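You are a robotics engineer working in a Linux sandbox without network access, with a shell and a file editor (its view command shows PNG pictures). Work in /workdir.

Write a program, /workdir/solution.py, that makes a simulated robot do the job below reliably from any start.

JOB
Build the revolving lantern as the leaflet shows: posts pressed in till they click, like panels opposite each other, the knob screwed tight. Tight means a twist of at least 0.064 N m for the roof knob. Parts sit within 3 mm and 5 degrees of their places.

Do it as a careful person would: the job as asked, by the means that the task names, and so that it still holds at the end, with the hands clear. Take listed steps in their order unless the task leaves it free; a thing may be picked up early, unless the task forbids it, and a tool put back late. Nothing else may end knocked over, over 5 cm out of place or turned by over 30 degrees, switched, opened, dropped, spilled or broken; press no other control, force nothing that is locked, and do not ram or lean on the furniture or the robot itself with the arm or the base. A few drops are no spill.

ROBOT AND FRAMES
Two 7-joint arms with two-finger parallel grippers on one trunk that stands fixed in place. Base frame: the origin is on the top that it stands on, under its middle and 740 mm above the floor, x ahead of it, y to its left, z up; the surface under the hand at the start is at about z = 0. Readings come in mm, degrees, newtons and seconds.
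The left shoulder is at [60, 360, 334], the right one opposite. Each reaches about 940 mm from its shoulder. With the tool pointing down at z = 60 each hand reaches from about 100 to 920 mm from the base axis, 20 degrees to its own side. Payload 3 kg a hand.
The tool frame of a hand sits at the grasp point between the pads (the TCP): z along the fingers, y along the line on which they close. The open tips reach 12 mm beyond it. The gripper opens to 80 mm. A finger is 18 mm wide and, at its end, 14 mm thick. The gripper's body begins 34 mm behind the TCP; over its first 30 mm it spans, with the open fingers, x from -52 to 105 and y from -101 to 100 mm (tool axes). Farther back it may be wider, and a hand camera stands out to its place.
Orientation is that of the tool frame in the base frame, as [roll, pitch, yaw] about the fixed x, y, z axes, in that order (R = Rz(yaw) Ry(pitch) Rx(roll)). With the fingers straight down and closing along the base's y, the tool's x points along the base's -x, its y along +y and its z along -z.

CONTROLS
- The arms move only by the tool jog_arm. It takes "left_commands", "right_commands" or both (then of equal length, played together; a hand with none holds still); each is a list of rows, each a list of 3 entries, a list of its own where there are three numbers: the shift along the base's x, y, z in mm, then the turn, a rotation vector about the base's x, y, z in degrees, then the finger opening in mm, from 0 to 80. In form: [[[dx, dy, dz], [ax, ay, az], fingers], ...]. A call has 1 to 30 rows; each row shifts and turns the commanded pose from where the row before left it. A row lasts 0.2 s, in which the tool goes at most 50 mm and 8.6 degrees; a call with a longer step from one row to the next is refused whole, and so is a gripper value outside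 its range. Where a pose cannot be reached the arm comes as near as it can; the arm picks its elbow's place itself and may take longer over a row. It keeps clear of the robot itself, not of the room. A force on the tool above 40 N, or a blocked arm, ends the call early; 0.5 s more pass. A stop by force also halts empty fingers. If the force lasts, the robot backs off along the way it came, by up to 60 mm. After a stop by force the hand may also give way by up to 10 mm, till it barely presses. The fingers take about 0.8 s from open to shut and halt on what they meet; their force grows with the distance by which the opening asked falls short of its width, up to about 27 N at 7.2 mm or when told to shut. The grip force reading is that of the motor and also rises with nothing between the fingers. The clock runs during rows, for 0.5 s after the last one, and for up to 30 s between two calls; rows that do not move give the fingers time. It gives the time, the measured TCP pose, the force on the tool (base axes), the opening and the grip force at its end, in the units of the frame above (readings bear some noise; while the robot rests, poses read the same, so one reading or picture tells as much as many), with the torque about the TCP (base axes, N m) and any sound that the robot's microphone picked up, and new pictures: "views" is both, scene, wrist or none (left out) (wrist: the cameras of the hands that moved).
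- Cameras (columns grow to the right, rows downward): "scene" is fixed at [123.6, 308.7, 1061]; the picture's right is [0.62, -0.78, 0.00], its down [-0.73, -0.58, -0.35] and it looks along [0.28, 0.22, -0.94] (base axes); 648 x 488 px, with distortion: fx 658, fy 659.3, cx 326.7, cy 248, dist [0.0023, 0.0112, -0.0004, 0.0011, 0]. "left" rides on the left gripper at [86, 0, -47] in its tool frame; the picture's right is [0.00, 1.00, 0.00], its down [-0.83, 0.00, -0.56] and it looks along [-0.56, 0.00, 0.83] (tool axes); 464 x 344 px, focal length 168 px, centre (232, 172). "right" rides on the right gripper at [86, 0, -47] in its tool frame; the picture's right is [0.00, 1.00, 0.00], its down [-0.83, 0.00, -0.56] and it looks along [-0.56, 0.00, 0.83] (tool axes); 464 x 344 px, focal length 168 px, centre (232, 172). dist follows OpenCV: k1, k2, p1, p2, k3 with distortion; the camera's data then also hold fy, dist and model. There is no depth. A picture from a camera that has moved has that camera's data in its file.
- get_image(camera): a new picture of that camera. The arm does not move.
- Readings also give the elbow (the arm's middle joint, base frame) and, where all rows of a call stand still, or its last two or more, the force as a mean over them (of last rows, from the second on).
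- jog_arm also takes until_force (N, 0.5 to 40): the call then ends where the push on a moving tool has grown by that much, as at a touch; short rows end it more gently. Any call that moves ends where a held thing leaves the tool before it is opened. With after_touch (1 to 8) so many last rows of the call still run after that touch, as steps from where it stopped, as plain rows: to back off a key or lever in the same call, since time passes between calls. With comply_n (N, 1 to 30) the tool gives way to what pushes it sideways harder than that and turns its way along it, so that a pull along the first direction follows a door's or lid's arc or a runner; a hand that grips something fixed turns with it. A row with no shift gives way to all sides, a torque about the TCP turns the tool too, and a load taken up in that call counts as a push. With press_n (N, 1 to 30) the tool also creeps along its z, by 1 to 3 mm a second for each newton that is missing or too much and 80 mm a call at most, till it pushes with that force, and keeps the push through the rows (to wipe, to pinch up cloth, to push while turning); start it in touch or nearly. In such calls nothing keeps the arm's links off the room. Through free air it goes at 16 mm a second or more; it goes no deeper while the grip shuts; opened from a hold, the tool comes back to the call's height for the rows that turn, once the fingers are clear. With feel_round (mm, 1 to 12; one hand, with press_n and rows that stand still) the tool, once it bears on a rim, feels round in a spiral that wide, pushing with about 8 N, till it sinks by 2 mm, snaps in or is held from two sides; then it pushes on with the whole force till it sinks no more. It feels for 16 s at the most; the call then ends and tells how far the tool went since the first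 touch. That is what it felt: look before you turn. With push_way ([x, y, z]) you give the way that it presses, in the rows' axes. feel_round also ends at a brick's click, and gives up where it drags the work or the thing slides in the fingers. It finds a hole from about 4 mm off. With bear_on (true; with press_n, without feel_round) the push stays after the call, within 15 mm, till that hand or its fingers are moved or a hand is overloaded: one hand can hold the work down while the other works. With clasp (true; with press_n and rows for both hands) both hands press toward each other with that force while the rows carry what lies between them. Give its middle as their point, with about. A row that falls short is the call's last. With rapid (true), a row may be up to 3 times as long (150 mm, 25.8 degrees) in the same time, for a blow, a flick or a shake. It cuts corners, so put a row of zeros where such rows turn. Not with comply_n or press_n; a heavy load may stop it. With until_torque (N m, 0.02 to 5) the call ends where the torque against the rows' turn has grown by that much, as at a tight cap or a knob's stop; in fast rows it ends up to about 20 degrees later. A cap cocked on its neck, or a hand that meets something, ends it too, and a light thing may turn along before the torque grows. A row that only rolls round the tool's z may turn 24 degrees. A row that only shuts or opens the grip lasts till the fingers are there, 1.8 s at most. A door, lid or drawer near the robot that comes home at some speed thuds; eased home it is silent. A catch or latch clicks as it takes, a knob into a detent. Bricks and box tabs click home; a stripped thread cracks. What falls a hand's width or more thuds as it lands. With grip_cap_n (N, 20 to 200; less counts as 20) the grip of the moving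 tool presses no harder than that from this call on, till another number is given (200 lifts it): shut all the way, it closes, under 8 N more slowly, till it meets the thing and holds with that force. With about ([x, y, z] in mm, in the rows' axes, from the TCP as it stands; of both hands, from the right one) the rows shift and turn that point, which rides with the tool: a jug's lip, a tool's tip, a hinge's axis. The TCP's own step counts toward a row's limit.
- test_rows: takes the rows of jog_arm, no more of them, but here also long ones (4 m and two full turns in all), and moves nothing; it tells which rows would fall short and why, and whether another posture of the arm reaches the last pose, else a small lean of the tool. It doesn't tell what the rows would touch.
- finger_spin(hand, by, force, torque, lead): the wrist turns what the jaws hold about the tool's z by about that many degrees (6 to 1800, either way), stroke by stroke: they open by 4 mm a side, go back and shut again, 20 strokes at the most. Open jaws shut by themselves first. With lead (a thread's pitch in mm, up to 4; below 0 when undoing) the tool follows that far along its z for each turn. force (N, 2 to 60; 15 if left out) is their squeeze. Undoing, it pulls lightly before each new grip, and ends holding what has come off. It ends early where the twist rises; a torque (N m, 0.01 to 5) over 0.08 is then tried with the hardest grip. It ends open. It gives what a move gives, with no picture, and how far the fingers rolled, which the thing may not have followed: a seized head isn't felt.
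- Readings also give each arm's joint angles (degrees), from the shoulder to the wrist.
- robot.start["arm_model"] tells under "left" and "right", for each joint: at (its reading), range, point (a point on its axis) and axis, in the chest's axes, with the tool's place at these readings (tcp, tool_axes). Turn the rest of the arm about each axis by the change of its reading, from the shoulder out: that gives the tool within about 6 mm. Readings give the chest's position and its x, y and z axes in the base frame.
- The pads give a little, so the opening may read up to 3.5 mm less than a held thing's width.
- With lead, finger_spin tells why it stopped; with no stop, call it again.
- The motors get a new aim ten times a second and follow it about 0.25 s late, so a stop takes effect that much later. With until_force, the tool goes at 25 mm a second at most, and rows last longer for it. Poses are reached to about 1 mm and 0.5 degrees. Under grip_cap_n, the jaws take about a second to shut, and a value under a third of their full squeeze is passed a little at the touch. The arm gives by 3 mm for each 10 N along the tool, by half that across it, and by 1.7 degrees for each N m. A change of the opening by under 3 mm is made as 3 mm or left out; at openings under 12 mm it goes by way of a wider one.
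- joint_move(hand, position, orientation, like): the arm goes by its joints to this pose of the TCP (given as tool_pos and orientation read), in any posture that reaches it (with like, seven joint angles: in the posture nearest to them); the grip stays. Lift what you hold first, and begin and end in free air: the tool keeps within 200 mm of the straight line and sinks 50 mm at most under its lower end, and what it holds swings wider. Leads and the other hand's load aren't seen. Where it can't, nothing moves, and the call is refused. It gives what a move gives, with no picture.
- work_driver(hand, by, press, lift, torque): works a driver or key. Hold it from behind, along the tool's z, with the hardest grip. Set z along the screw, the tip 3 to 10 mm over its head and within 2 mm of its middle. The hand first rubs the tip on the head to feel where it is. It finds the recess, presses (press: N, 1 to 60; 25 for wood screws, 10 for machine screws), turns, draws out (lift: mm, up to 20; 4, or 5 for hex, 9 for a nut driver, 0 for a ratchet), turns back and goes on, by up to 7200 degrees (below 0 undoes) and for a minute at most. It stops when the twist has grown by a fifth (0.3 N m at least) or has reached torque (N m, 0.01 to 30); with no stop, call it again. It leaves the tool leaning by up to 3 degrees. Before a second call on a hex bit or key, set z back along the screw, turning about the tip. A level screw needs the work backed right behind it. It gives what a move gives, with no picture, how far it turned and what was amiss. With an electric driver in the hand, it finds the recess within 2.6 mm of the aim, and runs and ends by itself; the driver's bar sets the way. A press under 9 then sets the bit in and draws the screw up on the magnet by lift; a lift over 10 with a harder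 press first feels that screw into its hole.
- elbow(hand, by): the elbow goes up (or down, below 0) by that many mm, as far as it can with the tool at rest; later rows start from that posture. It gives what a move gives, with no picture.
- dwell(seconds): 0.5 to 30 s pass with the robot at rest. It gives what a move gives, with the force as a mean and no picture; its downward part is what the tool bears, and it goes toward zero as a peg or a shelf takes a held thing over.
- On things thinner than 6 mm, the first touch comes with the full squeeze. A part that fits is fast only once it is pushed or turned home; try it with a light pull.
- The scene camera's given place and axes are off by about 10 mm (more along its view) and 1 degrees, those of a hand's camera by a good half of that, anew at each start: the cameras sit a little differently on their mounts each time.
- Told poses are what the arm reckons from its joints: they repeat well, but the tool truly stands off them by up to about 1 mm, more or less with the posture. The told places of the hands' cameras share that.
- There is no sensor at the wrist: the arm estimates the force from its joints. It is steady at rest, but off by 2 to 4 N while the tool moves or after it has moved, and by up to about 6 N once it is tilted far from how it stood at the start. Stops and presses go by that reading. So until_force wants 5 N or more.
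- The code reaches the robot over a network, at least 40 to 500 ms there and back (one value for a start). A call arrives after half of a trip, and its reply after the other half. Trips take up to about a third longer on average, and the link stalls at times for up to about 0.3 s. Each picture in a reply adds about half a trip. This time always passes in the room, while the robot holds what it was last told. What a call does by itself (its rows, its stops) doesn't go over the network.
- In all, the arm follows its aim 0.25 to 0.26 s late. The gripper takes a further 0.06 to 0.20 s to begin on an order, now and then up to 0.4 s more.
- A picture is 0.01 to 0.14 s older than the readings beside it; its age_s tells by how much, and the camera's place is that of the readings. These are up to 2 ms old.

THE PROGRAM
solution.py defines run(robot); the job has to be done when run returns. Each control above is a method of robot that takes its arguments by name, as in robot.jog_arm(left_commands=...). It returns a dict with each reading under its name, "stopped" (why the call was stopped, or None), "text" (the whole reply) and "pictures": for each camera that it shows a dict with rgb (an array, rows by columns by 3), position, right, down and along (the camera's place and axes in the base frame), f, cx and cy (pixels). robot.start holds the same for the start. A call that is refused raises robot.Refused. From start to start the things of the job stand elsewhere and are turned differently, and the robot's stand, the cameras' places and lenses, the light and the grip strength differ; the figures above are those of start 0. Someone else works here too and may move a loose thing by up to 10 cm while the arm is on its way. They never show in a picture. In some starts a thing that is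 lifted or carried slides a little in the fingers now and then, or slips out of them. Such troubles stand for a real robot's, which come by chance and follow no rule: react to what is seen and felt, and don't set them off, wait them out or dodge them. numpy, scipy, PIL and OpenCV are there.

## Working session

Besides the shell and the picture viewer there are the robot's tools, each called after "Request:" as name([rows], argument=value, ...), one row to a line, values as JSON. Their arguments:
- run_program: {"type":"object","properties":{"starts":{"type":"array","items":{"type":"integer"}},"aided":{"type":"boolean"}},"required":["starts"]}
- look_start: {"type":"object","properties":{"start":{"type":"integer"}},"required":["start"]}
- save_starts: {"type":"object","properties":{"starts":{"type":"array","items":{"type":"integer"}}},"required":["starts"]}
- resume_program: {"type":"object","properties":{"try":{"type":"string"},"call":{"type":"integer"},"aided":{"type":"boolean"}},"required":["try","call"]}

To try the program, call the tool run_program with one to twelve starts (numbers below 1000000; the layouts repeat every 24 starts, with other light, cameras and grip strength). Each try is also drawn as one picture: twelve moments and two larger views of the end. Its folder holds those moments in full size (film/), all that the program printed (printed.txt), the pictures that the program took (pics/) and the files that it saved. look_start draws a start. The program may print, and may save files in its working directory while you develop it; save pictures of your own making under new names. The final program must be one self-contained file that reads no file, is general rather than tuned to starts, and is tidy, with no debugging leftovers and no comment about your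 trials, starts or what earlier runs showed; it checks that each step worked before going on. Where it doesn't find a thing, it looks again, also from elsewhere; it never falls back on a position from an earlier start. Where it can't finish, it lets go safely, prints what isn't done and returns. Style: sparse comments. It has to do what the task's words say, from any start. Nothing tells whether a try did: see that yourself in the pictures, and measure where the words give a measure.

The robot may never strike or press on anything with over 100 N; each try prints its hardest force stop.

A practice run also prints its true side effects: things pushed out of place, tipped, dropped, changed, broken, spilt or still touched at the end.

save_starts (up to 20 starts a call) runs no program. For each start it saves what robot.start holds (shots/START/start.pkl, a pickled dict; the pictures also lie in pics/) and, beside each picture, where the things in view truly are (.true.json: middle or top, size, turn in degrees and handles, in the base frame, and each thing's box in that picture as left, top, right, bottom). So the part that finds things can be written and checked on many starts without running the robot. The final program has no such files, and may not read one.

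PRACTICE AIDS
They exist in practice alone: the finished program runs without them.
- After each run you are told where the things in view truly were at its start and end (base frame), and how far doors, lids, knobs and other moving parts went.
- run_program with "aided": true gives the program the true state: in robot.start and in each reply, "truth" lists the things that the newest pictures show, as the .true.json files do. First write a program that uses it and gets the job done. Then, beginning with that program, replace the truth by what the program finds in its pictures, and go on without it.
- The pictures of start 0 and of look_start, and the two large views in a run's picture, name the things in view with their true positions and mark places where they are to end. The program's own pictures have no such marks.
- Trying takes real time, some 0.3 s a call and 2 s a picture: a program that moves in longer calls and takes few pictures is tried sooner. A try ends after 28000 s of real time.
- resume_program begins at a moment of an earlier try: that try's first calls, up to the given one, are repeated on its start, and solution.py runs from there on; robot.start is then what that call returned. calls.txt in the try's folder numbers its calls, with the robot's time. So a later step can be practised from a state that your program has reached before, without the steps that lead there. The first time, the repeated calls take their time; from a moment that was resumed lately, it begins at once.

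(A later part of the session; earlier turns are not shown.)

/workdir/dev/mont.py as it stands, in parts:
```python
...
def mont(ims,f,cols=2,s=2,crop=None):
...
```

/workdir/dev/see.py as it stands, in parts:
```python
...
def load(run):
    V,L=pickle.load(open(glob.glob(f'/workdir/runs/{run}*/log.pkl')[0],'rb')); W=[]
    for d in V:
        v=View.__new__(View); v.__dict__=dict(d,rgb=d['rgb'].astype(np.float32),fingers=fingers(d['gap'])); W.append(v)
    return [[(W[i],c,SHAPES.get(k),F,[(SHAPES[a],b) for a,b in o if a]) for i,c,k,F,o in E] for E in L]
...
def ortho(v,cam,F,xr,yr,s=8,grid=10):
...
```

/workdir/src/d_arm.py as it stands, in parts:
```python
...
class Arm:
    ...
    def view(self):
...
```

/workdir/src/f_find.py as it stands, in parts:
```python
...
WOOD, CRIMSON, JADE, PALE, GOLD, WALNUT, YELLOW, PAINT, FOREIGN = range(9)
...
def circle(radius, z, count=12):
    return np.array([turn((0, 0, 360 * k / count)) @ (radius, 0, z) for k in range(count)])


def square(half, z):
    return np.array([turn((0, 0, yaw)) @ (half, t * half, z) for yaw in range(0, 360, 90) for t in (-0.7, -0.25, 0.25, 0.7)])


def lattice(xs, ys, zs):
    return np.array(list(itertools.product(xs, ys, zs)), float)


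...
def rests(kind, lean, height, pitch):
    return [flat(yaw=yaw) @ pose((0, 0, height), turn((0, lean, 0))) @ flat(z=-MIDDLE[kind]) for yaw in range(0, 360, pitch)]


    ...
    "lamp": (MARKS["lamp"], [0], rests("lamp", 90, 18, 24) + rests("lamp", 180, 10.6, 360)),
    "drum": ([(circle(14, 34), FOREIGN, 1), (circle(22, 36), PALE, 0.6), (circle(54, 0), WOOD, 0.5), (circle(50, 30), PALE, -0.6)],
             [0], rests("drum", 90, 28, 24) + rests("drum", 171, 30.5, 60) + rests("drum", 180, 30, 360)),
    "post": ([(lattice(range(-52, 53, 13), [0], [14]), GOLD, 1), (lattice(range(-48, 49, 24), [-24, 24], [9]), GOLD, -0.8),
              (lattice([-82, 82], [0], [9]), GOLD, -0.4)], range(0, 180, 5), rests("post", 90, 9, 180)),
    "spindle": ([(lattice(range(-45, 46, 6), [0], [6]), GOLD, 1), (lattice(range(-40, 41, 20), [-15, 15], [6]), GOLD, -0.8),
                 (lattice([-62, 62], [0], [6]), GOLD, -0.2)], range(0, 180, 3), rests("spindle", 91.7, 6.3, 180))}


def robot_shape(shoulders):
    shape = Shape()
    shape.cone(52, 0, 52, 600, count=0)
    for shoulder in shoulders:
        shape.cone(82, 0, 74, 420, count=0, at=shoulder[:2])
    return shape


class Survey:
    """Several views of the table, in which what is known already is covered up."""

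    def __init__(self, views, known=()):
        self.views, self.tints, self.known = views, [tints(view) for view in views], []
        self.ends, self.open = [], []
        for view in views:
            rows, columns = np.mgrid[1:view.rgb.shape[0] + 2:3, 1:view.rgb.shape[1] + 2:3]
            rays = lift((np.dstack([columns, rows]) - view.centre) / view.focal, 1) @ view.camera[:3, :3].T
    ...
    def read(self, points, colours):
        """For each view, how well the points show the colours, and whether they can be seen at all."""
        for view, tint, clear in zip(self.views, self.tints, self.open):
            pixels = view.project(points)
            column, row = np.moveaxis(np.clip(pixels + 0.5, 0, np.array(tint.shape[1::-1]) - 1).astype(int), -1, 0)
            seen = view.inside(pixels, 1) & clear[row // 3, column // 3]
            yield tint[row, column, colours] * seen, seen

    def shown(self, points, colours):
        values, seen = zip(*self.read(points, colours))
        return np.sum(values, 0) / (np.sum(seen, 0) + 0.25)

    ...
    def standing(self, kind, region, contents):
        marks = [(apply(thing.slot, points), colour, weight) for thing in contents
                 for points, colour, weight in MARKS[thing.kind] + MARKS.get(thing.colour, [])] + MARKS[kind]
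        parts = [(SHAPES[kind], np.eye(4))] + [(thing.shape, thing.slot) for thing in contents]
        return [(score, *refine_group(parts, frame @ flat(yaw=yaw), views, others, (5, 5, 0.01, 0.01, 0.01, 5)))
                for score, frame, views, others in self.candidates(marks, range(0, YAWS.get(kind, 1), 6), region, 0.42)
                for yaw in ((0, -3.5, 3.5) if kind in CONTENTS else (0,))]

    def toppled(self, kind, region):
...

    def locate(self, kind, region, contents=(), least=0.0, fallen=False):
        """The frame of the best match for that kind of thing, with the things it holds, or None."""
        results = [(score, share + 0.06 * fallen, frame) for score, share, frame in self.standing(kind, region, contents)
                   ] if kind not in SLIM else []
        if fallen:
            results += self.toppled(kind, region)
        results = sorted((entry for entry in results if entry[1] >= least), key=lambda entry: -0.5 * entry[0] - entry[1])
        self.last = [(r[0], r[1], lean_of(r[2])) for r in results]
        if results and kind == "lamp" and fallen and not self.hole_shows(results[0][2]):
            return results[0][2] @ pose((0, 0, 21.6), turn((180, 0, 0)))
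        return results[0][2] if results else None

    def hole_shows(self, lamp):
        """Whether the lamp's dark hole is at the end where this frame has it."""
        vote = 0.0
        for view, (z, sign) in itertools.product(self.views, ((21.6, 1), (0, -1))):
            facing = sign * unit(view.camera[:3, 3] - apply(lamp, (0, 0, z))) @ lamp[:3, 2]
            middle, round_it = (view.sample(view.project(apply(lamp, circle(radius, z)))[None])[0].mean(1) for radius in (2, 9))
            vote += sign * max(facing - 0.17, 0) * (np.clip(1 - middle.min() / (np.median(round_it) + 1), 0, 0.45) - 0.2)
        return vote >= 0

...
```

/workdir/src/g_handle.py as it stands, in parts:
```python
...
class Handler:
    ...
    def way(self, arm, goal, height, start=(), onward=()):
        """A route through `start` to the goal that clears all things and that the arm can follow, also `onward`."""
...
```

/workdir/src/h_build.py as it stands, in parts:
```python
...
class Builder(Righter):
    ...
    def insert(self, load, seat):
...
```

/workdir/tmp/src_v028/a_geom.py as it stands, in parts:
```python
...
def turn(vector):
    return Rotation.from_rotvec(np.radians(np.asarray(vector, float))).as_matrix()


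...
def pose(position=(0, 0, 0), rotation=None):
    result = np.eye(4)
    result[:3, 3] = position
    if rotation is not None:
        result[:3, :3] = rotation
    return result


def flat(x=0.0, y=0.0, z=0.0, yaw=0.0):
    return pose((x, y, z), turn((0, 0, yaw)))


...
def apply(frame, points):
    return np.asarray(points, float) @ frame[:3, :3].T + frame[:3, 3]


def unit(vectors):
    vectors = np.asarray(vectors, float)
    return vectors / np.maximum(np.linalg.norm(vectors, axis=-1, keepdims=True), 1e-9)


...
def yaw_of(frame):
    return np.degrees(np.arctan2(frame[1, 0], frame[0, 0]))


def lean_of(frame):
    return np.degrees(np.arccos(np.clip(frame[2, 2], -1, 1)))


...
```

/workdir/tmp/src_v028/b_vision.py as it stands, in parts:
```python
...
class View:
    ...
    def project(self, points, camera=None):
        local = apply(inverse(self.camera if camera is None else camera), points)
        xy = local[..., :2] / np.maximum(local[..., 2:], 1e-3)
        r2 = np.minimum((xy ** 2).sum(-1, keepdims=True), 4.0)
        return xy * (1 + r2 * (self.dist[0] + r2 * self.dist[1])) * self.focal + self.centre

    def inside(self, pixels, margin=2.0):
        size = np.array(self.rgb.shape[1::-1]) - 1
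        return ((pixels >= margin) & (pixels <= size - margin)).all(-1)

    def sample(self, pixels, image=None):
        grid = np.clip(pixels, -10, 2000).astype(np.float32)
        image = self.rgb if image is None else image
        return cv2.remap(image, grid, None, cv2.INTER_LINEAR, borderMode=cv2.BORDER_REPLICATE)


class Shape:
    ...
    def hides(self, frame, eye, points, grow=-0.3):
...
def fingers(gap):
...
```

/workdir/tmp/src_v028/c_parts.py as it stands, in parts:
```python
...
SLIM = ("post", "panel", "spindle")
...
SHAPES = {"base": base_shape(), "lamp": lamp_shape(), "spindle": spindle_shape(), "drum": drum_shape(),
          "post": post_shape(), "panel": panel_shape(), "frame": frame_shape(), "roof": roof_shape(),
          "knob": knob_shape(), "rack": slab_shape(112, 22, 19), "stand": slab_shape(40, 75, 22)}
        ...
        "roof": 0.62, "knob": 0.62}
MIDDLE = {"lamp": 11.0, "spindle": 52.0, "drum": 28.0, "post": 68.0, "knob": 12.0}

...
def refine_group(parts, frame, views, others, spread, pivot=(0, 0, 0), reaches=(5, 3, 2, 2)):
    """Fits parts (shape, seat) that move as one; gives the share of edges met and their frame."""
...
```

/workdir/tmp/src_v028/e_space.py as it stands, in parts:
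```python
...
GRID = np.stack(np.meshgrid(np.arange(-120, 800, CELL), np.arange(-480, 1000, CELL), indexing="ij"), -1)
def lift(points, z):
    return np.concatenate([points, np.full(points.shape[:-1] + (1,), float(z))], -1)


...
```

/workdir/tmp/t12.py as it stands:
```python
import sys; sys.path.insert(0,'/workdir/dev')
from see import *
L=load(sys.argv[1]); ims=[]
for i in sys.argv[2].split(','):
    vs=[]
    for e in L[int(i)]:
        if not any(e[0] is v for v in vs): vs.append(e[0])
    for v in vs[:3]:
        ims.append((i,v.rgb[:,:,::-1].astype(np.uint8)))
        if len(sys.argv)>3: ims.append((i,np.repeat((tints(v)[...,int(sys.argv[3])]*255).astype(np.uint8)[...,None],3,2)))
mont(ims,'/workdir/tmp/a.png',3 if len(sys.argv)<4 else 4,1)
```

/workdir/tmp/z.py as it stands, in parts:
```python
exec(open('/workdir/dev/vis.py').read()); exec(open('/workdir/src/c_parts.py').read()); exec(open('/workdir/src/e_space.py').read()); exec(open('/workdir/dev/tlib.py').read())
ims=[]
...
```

View /workdir/tmp/a.png

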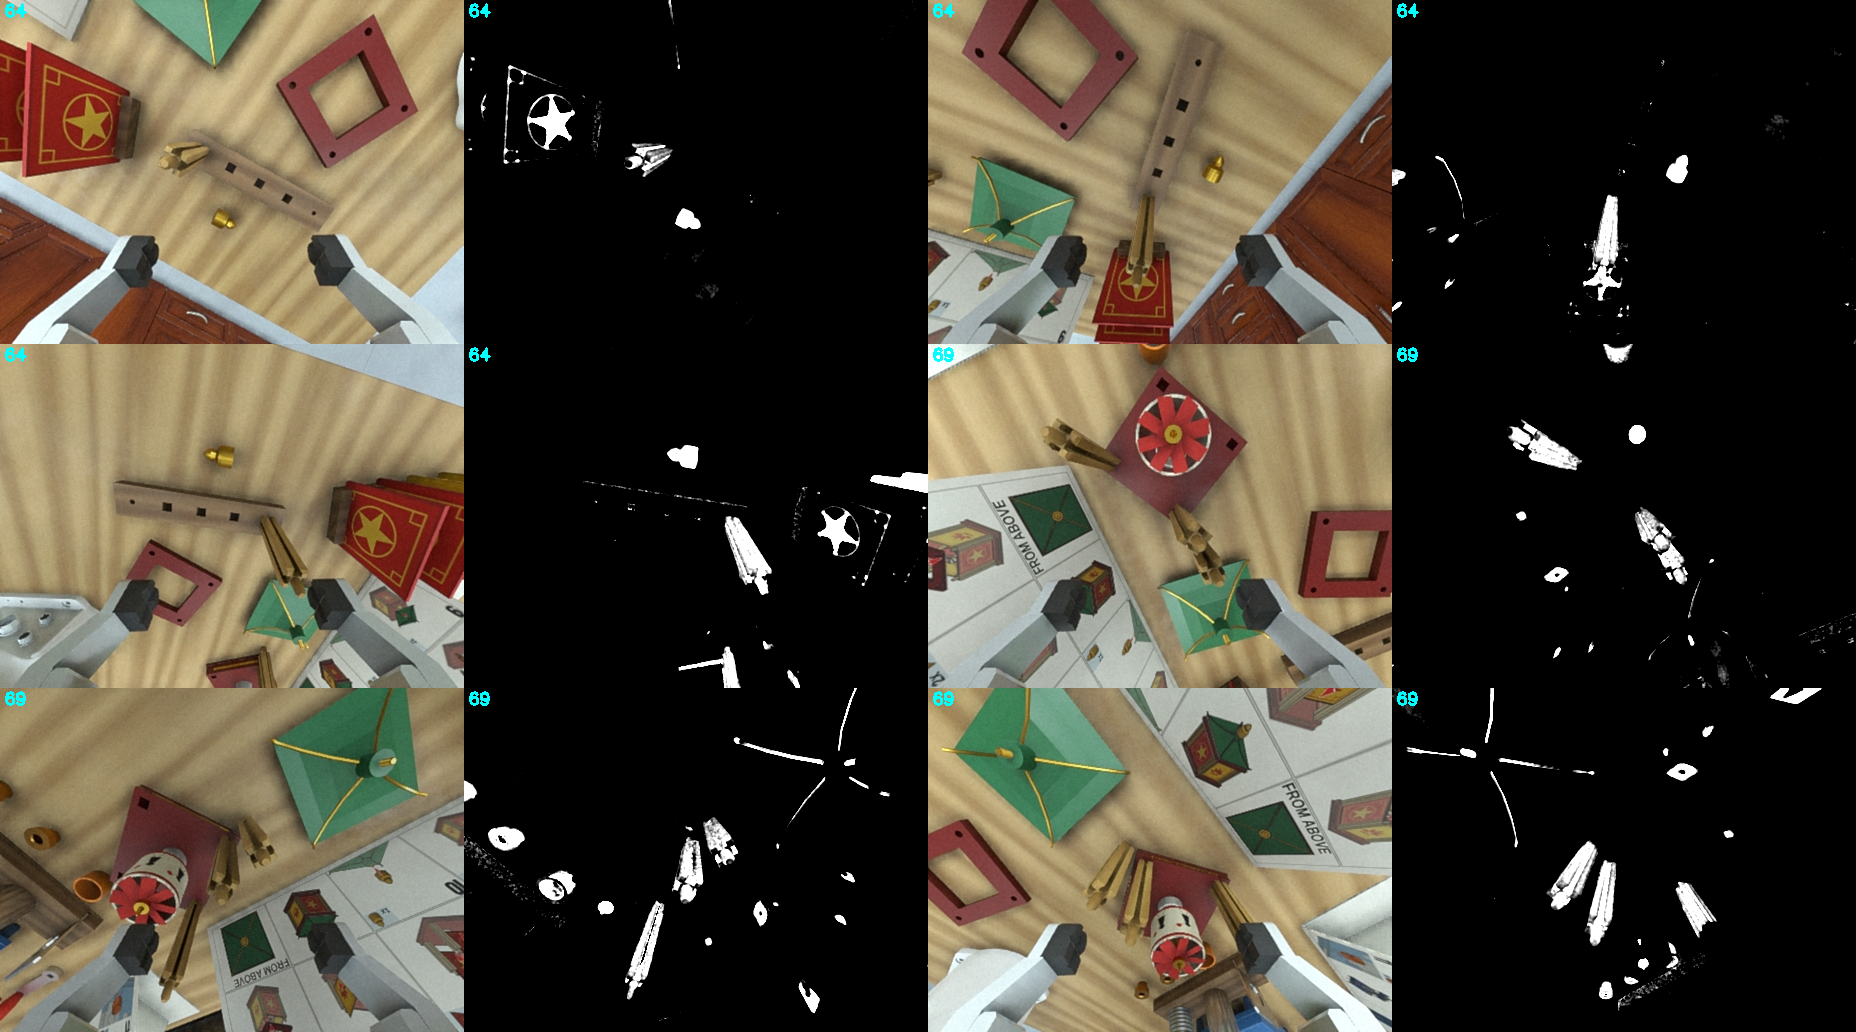

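```bash
cd /workdir && python3 - <<'E'
p='src/f_find.py'; s=open(p).read()
old=s[s.index('''    "drum": ([(circle(14, 34), FOREIGN, 1)'''):s.index("def robot_shape")]
new='''    "drum": ([(circle(14, 34), FOREIGN, 1), (circle(22, 36), PALE, 0.6), (circle(54, 0), WOOD, 0.5), (circle(50, 30), PALE, -0.6)],
             [0], rests("drum", 90, 28, 24) + rests("drum", 171, 30.5, 60) + rests("drum", 180, 30, 360))}


def sleeve(radius, zs):
    return np.vstack([circle(radius, z, 4) for z in zs])


# For things that may lie any way: their colour, points within and beyond their outline, the turns that keep this
# outline about the same, and the things that have that colour too.
END_FOR_END, BRASSY = [(0, 0, 0), (180, 0, 0)], ("post", "spindle", "knob", "panel")
OUTLINES = {
    "post": (GOLD, np.vstack([lattice([0], [0], range(5, 137, 14)), sleeve(6, (22, 68, 114))]),
             np.vstack([lattice([0], [0], (-18, -9, 146, 155)), sleeve(20, (30, 106))]), END_FOR_END, BRASSY),
    "spindle": (GOLD, lattice([0], [0], range(4, 104, 6)),
                np.vstack([lattice([0], [0], (-14, -7, 111, 118)), sleeve(13, (20, 80))]), END_FOR_END, BRASSY),
    "panel": (PAINT, lattice((-44, -15, 15, 44), [0], (5, 38, 70, 103)),
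              np.vstack([lattice((-56, 56), [0], (10, 54, 98)), lattice((-40, 0, 40), [0], (-7, 115))]),
              [(0, 0, 0), (0, 90, 0)], BRASSY + ("base", "frame", "drum")),
    "frame": (CRIMSON, square(54, 6), np.vstack([square(30, 6)[::2], square(78, 6)]), [(0, 0, 0)], ("base", "panel", "drum")),
    "roof": (JADE, np.vstack([square(58, 17), square(25, 28)[::2]]), square(77, 15), [(0, 0, 0)], ())}


'''
s=s.replace(old,new)
old=s[s.index("    def locate(self"):s.index("    def hole_shows")]
new='''    def tumbled(self, kind, region, seeds):
        """The likeliest frames of a thing in any attitude, each with its score; found by many small climbs."""
        colour, within, beyond, _, _ = OUTLINES[kind]
        middle, random = np.array([0, 0, MIDDLE[kind]]), np.random.default_rng(0)
        marks = np.vstack([within, beyond]) - middle
        weights = np.repeat([1 / len(within), -0.7 / len(beyond)], [len(within), len(beyond)])

        def rated(places, turns):
            points = places[:, None] + marks @ turns.transpose(0, 2, 1)
            sunk = np.maximum(-points[:, :len(within), 2].min(1), 0)
            return self.shown(points, colour) @ weights - 0.03 * sunk - (kind not in SLIM) * (turns[:, 2, 2] < 0.3)

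        hull = np.vstack([layer[self.shown(layer, colour) > 0.55] for layer in (lift(GRID[region], z) for z in range(2, 200, 5))]
                         + [apply(seed, within) for seed in seeds])
        turns = Rotation.random(12000, random).as_matrix()
        places = random.choice(hull, len(turns)) - (turns @ random.choice(marks[:len(within)], len(turns))[..., None])[..., 0]
        places[:len(seeds)], turns[:len(seeds)] = [apply(seed, middle) for seed in seeds], [seed[:3, :3] for seed in seeds]
        scores = rated(places, turns)
        for step, count in zip(np.geomspace(16, 0.8, 36), np.geomspace(1500, 100, 36).astype(int)):
            best = np.argsort(-scores)[:count]
            places, turns, scores = places[best], turns[best], scores[best]
            for _ in range(3):
                shifts, twists = random.normal(0, step, (2, count, 3)) * random.random((2, count, 3)) ** 2
                pivots = (turns @ random.choice(marks[:len(within)], count)[..., None])[..., 0]
                twists = turn(1.5 * twists)
                trial = places + shifts + pivots - (twists @ pivots[..., None])[..., 0], twists @ turns
                rating = rated(*trial)
                better = rating > scores
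                places[better], turns[better], scores[better] = trial[0][better], trial[1][better], rating[better]
        found = []
        while len(found) < 4 and scores.max() > max([0.3] + [score - 0.2 for score, _ in found]):
            k = scores.argmax()
            found.append((scores[k], pose(places[k] - turns[k] @ middle, turns[k])))
            scores[np.linalg.norm(places - places[k], axis=1) < 10] = -1
        return found

    def anyhow(self, kind, region, seeds, others):
        """Like standing, for a thing that may lie or lean any way."""
        parts, pivot, results = [(SHAPES[kind], np.eye(4))], np.array([0, 0, MIDDLE[kind]]), []
        for score, frame in self.tumbled(kind, region, seeds):
            views = [view for view in self.views if view.inside(view.project(apply(frame, pivot)), 8)]
            for flip, roll in itertools.product(OUTLINES[kind][3], (0, 30, 60) if kind == "post" else (0,)):
                start = frame @ pose(pivot, turn(flip) @ turn((0, 0, roll))) @ pose(-pivot)
                results.append((score, *refine_group(parts, start, views, others, (5, 5, 5, 8, 8, 8), pivot, (6, 4, 3, 2, 2))))
        return results

    def locate(self, kind, region, contents=(), least=0.0, fallen=False, results=()):
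        """The frame of the best match for that kind of thing, with the things it holds, or None."""
        results = list(results)
        if kind not in SLIM:
            results += [(score, share + 0.06, frame) for score, share, frame in self.standing(kind, region, contents)]
        if fallen:
            results += self.toppled(kind, region)
        results = sorted((entry for entry in results if entry[1] >= least), key=lambda entry: -0.5 * entry[0] - entry[1])
        self.last = [(r[0], r[1], lean_of(r[2])) for r in results]
        if results and kind == "lamp" and fallen and not self.hole_shows(results[0][2]):
            return results[0][2] @ pose((0, 0, 21.6), turn((180, 0, 0)))
        return results[0][2] if results else None

'''
s=s.replace(old,new)
open(p,'w').write(s)
p='src/c_parts.py'; s=open(p).read()
s=s.replace('"post": 68.0, "knob": 12.0}','"post": 68.0, "panel": 54.0, "frame": 6.0, "roof": 20.0, "knob": 12.0}')
open(p,'w').write(s)
E
cat > tmp/t13.py <<'E'
import sys,time; sys.path.insert(0,'/workdir/dev')
from see import *
def test(run,i,kind,centre,R=220,drop=None):
    L=load(run); vs=[e[0] for e in L[i]]; others=L[i][0][4]
    names={id(v):k for k,v in SHAPES.items()}
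    if drop: others=[(a,b) for a,b in others if not (names[id(a)]==kind and np.hypot(*(b[:2,3]-drop))<15)]
    t0=time.time(); S=Survey(vs,[(a,b) for a,b in others if names[id(a)] in OUTLINES[kind][4]])
    region=np.linalg.norm(GRID-centre,axis=2)<R
    res=S.anyhow(kind,region,[flat(*centre,50)],others); res.sort(key=lambda e:-.5*e[0]-e[1])
    print(run,i,kind,len(vs),'views %.1fs'%(time.time()-t0))
    for sc,sh,F in res[:4]: print('   %.2f %.2f'%(sc,sh),apply(F,(0,0,MIDDLE[kind])).round(1),'lean %.1f yaw %.1f'%(lean_of(F),yaw_of(F)))
if __name__=='__main__':
    test('032_start24',57,'post',(438,346)); test('032_start24',59,'post',(438,346),2000); test('032_start24',69,'post',(438,346))
    test('032_start24',64,'post',(300,670))
E
python3 tmp/t13.py; tmp/n.sh 032_start46 "search|SLID|held spindle|^in|truth brass" | cut -c1-130
```

```text
032_start24 57 post 3 views 3.4s
   0.68 0.44 [564.4 384.1  70.6] lean 156.0 yaw 25.7
   0.68 0.43 [554.4 384.1  76.1] lean 158.9 yaw -59.6
   0.64 0.39 [317.2 193.8  51.7] lean 126.7 yaw 9.3
   0.64 0.39 [307.9 156.1  20.5] lean 126.8 yaw 134.9
032_start24 59 post 5 views 4.5s
   0.75 0.66 [768.2 235.2 157.2] lean 120.2 yaw 119.8
   0.73 0.65 [811.7 241.2 131.3] lean 119.7 yaw -29.2
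   0.73 0.61 [813.  239.3 130.4] lean 121.7 yaw -9.7
   0.73 0.61 [811.5 240.2 131.5] lean 120.6 yaw 62.9
032_start24 69 post 3 views 3.7s
   0.75 0.80 [435.1 384.4  68. ] lean 0.2 yaw 177.4
   0.75 0.79 [435.1 384.4  68. ] lean 0.2 yaw 177.4
   0.75 0.63 [435.3 384.4  65.1] lean 179.8 yaw 88.1
   0.75 0.61 [435.3 384.4  65. ] lean 179.8 yaw 88.0
032_start24 64 post 3 views 2.2s
   0.56 0.69 [382.  432.7  52. ] lean 117.8 yaw 105.8
   0.57 0.62 [354.4 427.   58. ] lean 71.2 yaw -59.3
   0.56 0.62 [379.8 430.4  50.6] lean 118.8 yaw 127.1
   0.56 0.62 [386.6 429.5  51.2] lean 116.2 yaw 119.3
in 15.09 r t163 [ 202.9 -160. 38.5] F[-0.3 -0.8 2.1] gap 32.7/40 TOUCH5
#15 held spindle 0.62 1.19 1.79
SLID [-7.73 0.54 6.17] [-0.16 -2.17 -0.2 ]
#17 held spindle 0.65 1.22 1.38
#19 held spindle 0.65 1.15 1.49
SLID [-11.22 -0.19 7.27] [0.35 2.8 0.62]
#21 held spindle 0.74 1.49 1.66
SLID [-2.82 0.21 0.88] [0.1 0.72 0.17]
in 13.67 l t223 [ 195.9 -163.4 144.1] F[-2.1 -0.9 0.6] gap 2.5/40 
 truth brass spindle [90.0, -162.0, 14.0] 95.00 104 [-8.0, 37.0]
search rack [] None
#29 search spindle [] None
search rack [[0.74, 0.55, 0.01], [0.74, 0.53, 0.0], [0.64, 0.56, 0.0]] [252.58 228.52 0. ]
#32 search spindle [[0.61, 0.56, 89.7], [0.63, 0.5, 106.41], [0.61, 0.5, 91.7], [0.61, 0.48, 91.7]] [ 154.35 -153.83 11.48]
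search rack [] None
#34 search spindle [[0.76, 0.63, 101.77]] [ 140.72 -149.65 25.7 ]
 truth brass spindle [90.0, -162.0, 14.0] 95.00 104 [-8.0, 37.0]
search rack [] None
#36 search spindle [[0.78, 0.57, 104.55]] [ 138.62 -150.28 26.9 ]
 truth brass spindle [90.0, -162.0, 14.0] 95.00 104 [-8.0, 37.0]
search rack [] None
#38 search spindle [[0.78, 0.57, 103.79]] [ 138.22 -149.83 24.86]
 truth brass spindle [90.0, -162.0, 14.0] 95.00 104 [-8.0, 37.0]
search rack [] None
#40 search spindle [[0.69, 0.57, 104.59]] [ 137.73 -149.77 25.54]
 truth brass spindle [90.0, -162.0, 14.0] 95.00 104 [-8.0, 37.0]
search rack [] None
#42 search spindle [[0.75, 0.57, 102.16], [0.69, 0.59, 104.52]] [ 140.17 -149.68 23.48]
 truth brass spindle [90.0, -162.0, 14.0] 95.00 104 [-8.0, 37.0]
search rack [] None
#44 search spindle [[0.69, 0.64, 104.56], [0.76, 0.56, 102.21]] [ 137.96 -150.09 26.41]
 truth brass spindle [90.0, -162.0, 14.0] 95.00 104 [-8.0, 37.0]
search rack [] None
#46 search spindle [] None
search rack [[0.75, 0.48, 0.0], [0.75, 0.44, 0.0], [0.75, 0.44, 0.0]] [252.47 228.94 0. ]
#48 search spindle [[0.59, 0.58, 91.3], [0.61, 0.54, 107.24], [0.59, 0.51, 85.56], [0.59, 0.49, 91.7]] [ 153.25 -154.51 11.56]
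search rack [] None
#50 search spindle [[0.78, 0.59, 105.57]] [ 138.27 -149.61 28.01]
 truth brass spindle [90.0, -162.0, 14.0] 95.00 104 [-8.0, 37.0]
```

```bash
cd /workdir && python3 tmp/t12.py 032_start24 57,59 && cp tmp/a.png tmp/b.png
```

```text
(no output)
```

View /workdir/tmp/a.png

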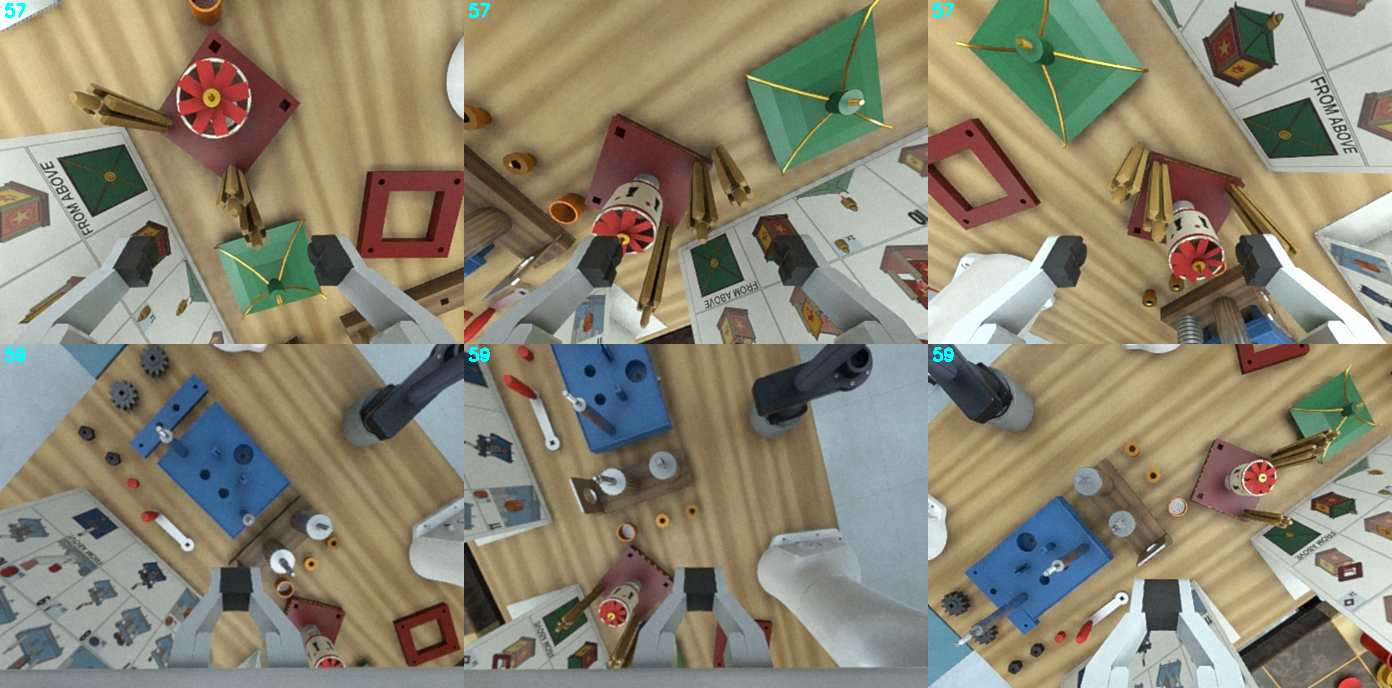

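```bash
cd /workdir && python3 - <<'E'
p='src/f_find.py'; s=open(p).read()
s=s.replace('''    def shown(self, points, colours):
        values, seen = zip(*self.read(points, colours))
        return np.sum(values, 0) / (np.sum(seen, 0) + 0.25)''','''    def shown(self, points, colours, witnesses=1):
        values, seen = zip(*self.read(points, colours))
        return np.sum(values, 0) / (np.maximum(np.sum(seen, 0), witnesses) + 0.25)''')
s=s.replace("return self.shown(points, colour) @ weights - 0.03","return self.shown(points, colour, 2) @ weights - 0.03")
s=s.replace("layer[self.shown(layer, colour) > 0.55]","layer[self.shown(layer, colour, 2) > 0.52]")
open(p,'w').write(s)
E
cat > tmp/t14.py <<'E'
exec(open('/workdir/tmp/t13.py').read().split("if __name__")[0])
test('032_start24',57,'post',(438,346)); test('032_start24',59,'post',(438,346),2000); test('032_start24',69,'post',(438,346))
test('032_start24',64,'post',(300,670)); test('032_start24',64,'post',(300,670),drop=(342,680))
for i in (29,32,34,36,46,50): test('032_start46',i,'spindle',(150,-160),2000 if i in(32,48) else 220)
test('032_start40',24,'spindle',(200,330))
E
python3 tmp/t14.py
```

```text
032_start24 57 post 3 views 3.0s
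   0.62 0.47 [319.7 193.6  57.9] lean 122.3 yaw 69.4
   0.65 0.39 [312.8 189.1  45.2] lean 129.6 yaw 5.9
   0.61 0.39 [313.1 187.1  47.4] lean 126.1 yaw 174.7
   0.62 0.39 [320.  199.3  62.5] lean 57.9 yaw 169.2
032_start24 59 post 5 views 6.9s
   0.73 0.77 [435.1 384.3  68.7] lean 0.2 yaw 84.7
   0.70 0.68 [440.6 377.2  68.8] lean 9.9 yaw -96.9
   0.73 0.63 [437.8 384.1  65.4] lean 176.7 yaw 15.2
   0.70 0.64 [440.5 378.1  66.2] lean 171.6 yaw 178.4
032_start24 69 post 3 views 3.2s
   0.74 0.80 [435.1 384.4  68. ] lean 0.2 yaw 177.4
   0.74 0.79 [435.1 384.4  68. ] lean 0.2 yaw 177.4
   0.74 0.64 [435.3 384.4  65. ] lean 179.8 yaw 87.9
   0.74 0.61 [435.3 384.4  64.9] lean 179.8 yaw 88.0
032_start24 64 post 3 views 2.5s
   0.50 0.64 [401.6 428.4  41.6] lean 120.6 yaw -50.7
   0.50 0.58 [398.1 430.3  43.7] lean 59.7 yaw 43.2
   0.54 0.51 [396.7 431.2  46.9] lean 120.1 yaw 53.4
   0.50 0.53 [401.5 434.7  44.5] lean 59.3 yaw 38.4
032_start24 64 post 3 views 2.4s
   0.74 0.84 [342.  680.1  74. ] lean 0.1 yaw -175.5
   0.74 0.84 [342.  680.1  74. ] lean 0.1 yaw -175.5
   0.74 0.80 [342.  680.2  74.1] lean 0.1 yaw -174.7
   0.74 0.74 [342.1 680.1  70.7] lean 179.7 yaw 94.1
032_start46 29 spindle 3 views 1.6s
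   0.73 0.62 [  88.4 -164.4   12.4] lean 106.2 yaw -86.6
   0.87 0.55 [  89.9 -163.8   13.6] lean 105.2 yaw 74.9
   0.87 0.46 [  84.8 -165.4    8.8] lean 75.4 yaw 75.7
   0.77 0.42 [ 104.7 -160.9   13.5] lean 102.1 yaw 91.3
032_start46 32 spindle 5 views 3.7s
   0.81 0.63 [  93.7 -161.3   18.8] lean 105.4 yaw -67.3
   0.76 0.59 [  93.6 -161.3   18.5] lean 105.0 yaw -109.4
   0.72 0.56 [ 381.5 -272.    37.5] lean 149.8 yaw -25.8
   0.81 0.51 [  91.9 -161.9   20.1] lean 78.1 yaw -69.7
032_start46 34 spindle 3 views 1.6s
   0.90 0.68 [  91.2 -162.    14.7] lean 101.3 yaw 89.7
   0.83 0.67 [  91.8 -161.7   15.4] lean 101.8 yaw 110.6
   0.75 0.62 [  89.8 -163.3   13.7] lean 105.0 yaw -55.0
   0.90 0.49 [  83.  -164.9    5.9] lean 75.4 yaw 88.2
032_start46 36 spindle 3 views 1.6s
   0.91 0.60 [  90.1 -162.2   14.4] lean 105.8 yaw -59.6
   0.72 0.61 [  89.5 -162.9   13. ] lean 104.5 yaw -68.7
   0.91 0.48 [  90.2 -163.4    3.1] lean 83.1 yaw -67.4
   0.81 0.50 [  97.  -161.7    6.3] lean 90.5 yaw 104.4
032_start46 46 spindle 3 views 1.5s
   0.91 0.63 [  90.3 -161.6   14.3] lean 104.0 yaw 87.2
   0.83 0.64 [  91.4 -161.4   14.3] lean 102.1 yaw 115.5
   0.72 0.63 [  89.4 -162.2   14. ] lean 104.7 yaw -86.5
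   0.91 0.47 [  84.1 -163.5    9.2] lean 78.1 yaw 90.2
032_start46 50 spindle 3 views 1.6s
   0.90 0.64 [  89.9 -162.4   14.1] lean 105.4 yaw -64.7
   0.80 0.67 [  89.4 -163.    13.5] lean 105.5 yaw -59.0
   0.90 0.54 [  84.2 -164.7    3.2] lean 84.2 yaw -70.9
   0.81 0.55 [ 104.7 -159.7    7.3] lean 88.8 yaw -74.7
032_start40 24 spindle 5 views 2.5s
   0.58 0.39 [254.9 300.2  80.2] lean 3.1 yaw -102.3
   0.61 0.34 [251.9 314.1  66.8] lean 35.8 yaw 39.1
   0.58 0.34 [255.4 295.7  90.3] lean 176.0 yaw -102.4
   0.56 0.34 [252.4 314.1  64.5] lean 40.2 yaw 159.3
```

```bash
cd /workdir && cat > tmp/t14.py <<'E'
exec(open('/workdir/tmp/t13.py').read().split("if __name__")[0])
L=load('032_start24'); i=57; vs=[e[0] for e in L[i]]; others=L[i][0][4]; names={id(v):k for k,v in SHAPES.items()}
S=Survey(vs,[(a,b) for a,b in others if names[id(a)] in BRASSY])
F=flat(435.1,384.4,0,177)
for val,seen in S.read(apply(F,OUTLINES['post'][1]),GOLD): print(val.round(1),seen*1)
print(S.tumbled('post',np.linalg.norm(GRID-(438,346),axis=2)<220,[F])[0])
E
python3 tmp/t14.py;  python3 tmp/t12.py 032_start24 57 4
```

```text
[0. 0. 0. 0. 0. 0. 0. 0. 0. 0. 0. 0. 0. 0. 0. 0. 0. 0. 0. 0. 0. 0.] [0 0 0 0 0 0 0 0 0 0 0 0 0 0 0 0 0 0 0 0 0 0]
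[0. 0. 0. 0. 0. 0. 0. 0. 0. 0. 0. 0. 0. 0. 0. 0. 0. 0. 0. 0. 0. 0.] [0 0 0 0 0 0 0 0 0 0 0 0 0 0 0 0 0 0 0 0 0 0]
[0. 0. 0. 0. 0. 0. 0. 0. 0. 0. 0. 0. 0. 0. 0. 0. 0. 0. 0. 0. 0. 0.] [0 0 0 0 0 0 0 0 0 0 0 0 0 0 0 0 0 0 0 0 0 0]
(np.float64(0.644168491328289), array([[ -0.87,   0.5 ,  -0.07, 320.46],
       [  0.36,   0.52,  -0.78, 243.91],
       [ -0.35,  -0.7 ,  -0.63,  91.78],
       [  0.  ,   0.  ,   0.  ,   1.  ]]))
```

```bash
cd /workdir && cat > tmp/t15.py <<'E'
import sys; sys.path.insert(0,'/workdir/dev')
from see import *
L=load('032_start42'); cand=[]
for E in L:
    for v,c,sh,F,o in E:
        for s,G in [(sh,F)]+list(o):
            if s is SHAPES['panel']:
                P=apply(G,lattice(range(-45,46,15),[0],range(25,105,15))); px=v.project(P,c); d=c[:3,3]-P.mean(0)
                vis=v.inside(px)&~v.fingers.hides(v.tool,c[:3,3],P)
                for s2,G2 in list(o)+[(sh,F)]:
                    if G2 is not G: vis&=~s2.hides(G2,c[:3,3],P)
                col=v.sample(px[None])[0].mean(0)
                cand.append((vis.mean()**4*abs(unit(d)@G[:3,1])/np.linalg.norm(d)**2,col[1]/col[0]>0.55,d@G[:3,1]>0,v,c,G))
ims=[]
for yellow in (0,1):
  for side in (0,1):
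    C=[c for c in cand if c[1]==yellow and c[2]==side]
    if C:
        _,_,_,v,c,G=max(C,key=lambda c:c[0]); ims.append(('%d %d'%(yellow,side),ortho(v,c,G@pose((0,0,0),turn((90,0,0))),(-55,55),(-4,112),3.6)))
mont(ims,'/workdir/tmp/a.png',4,1)
E
python3 tmp/t15.py
```

```text
(no output)
```

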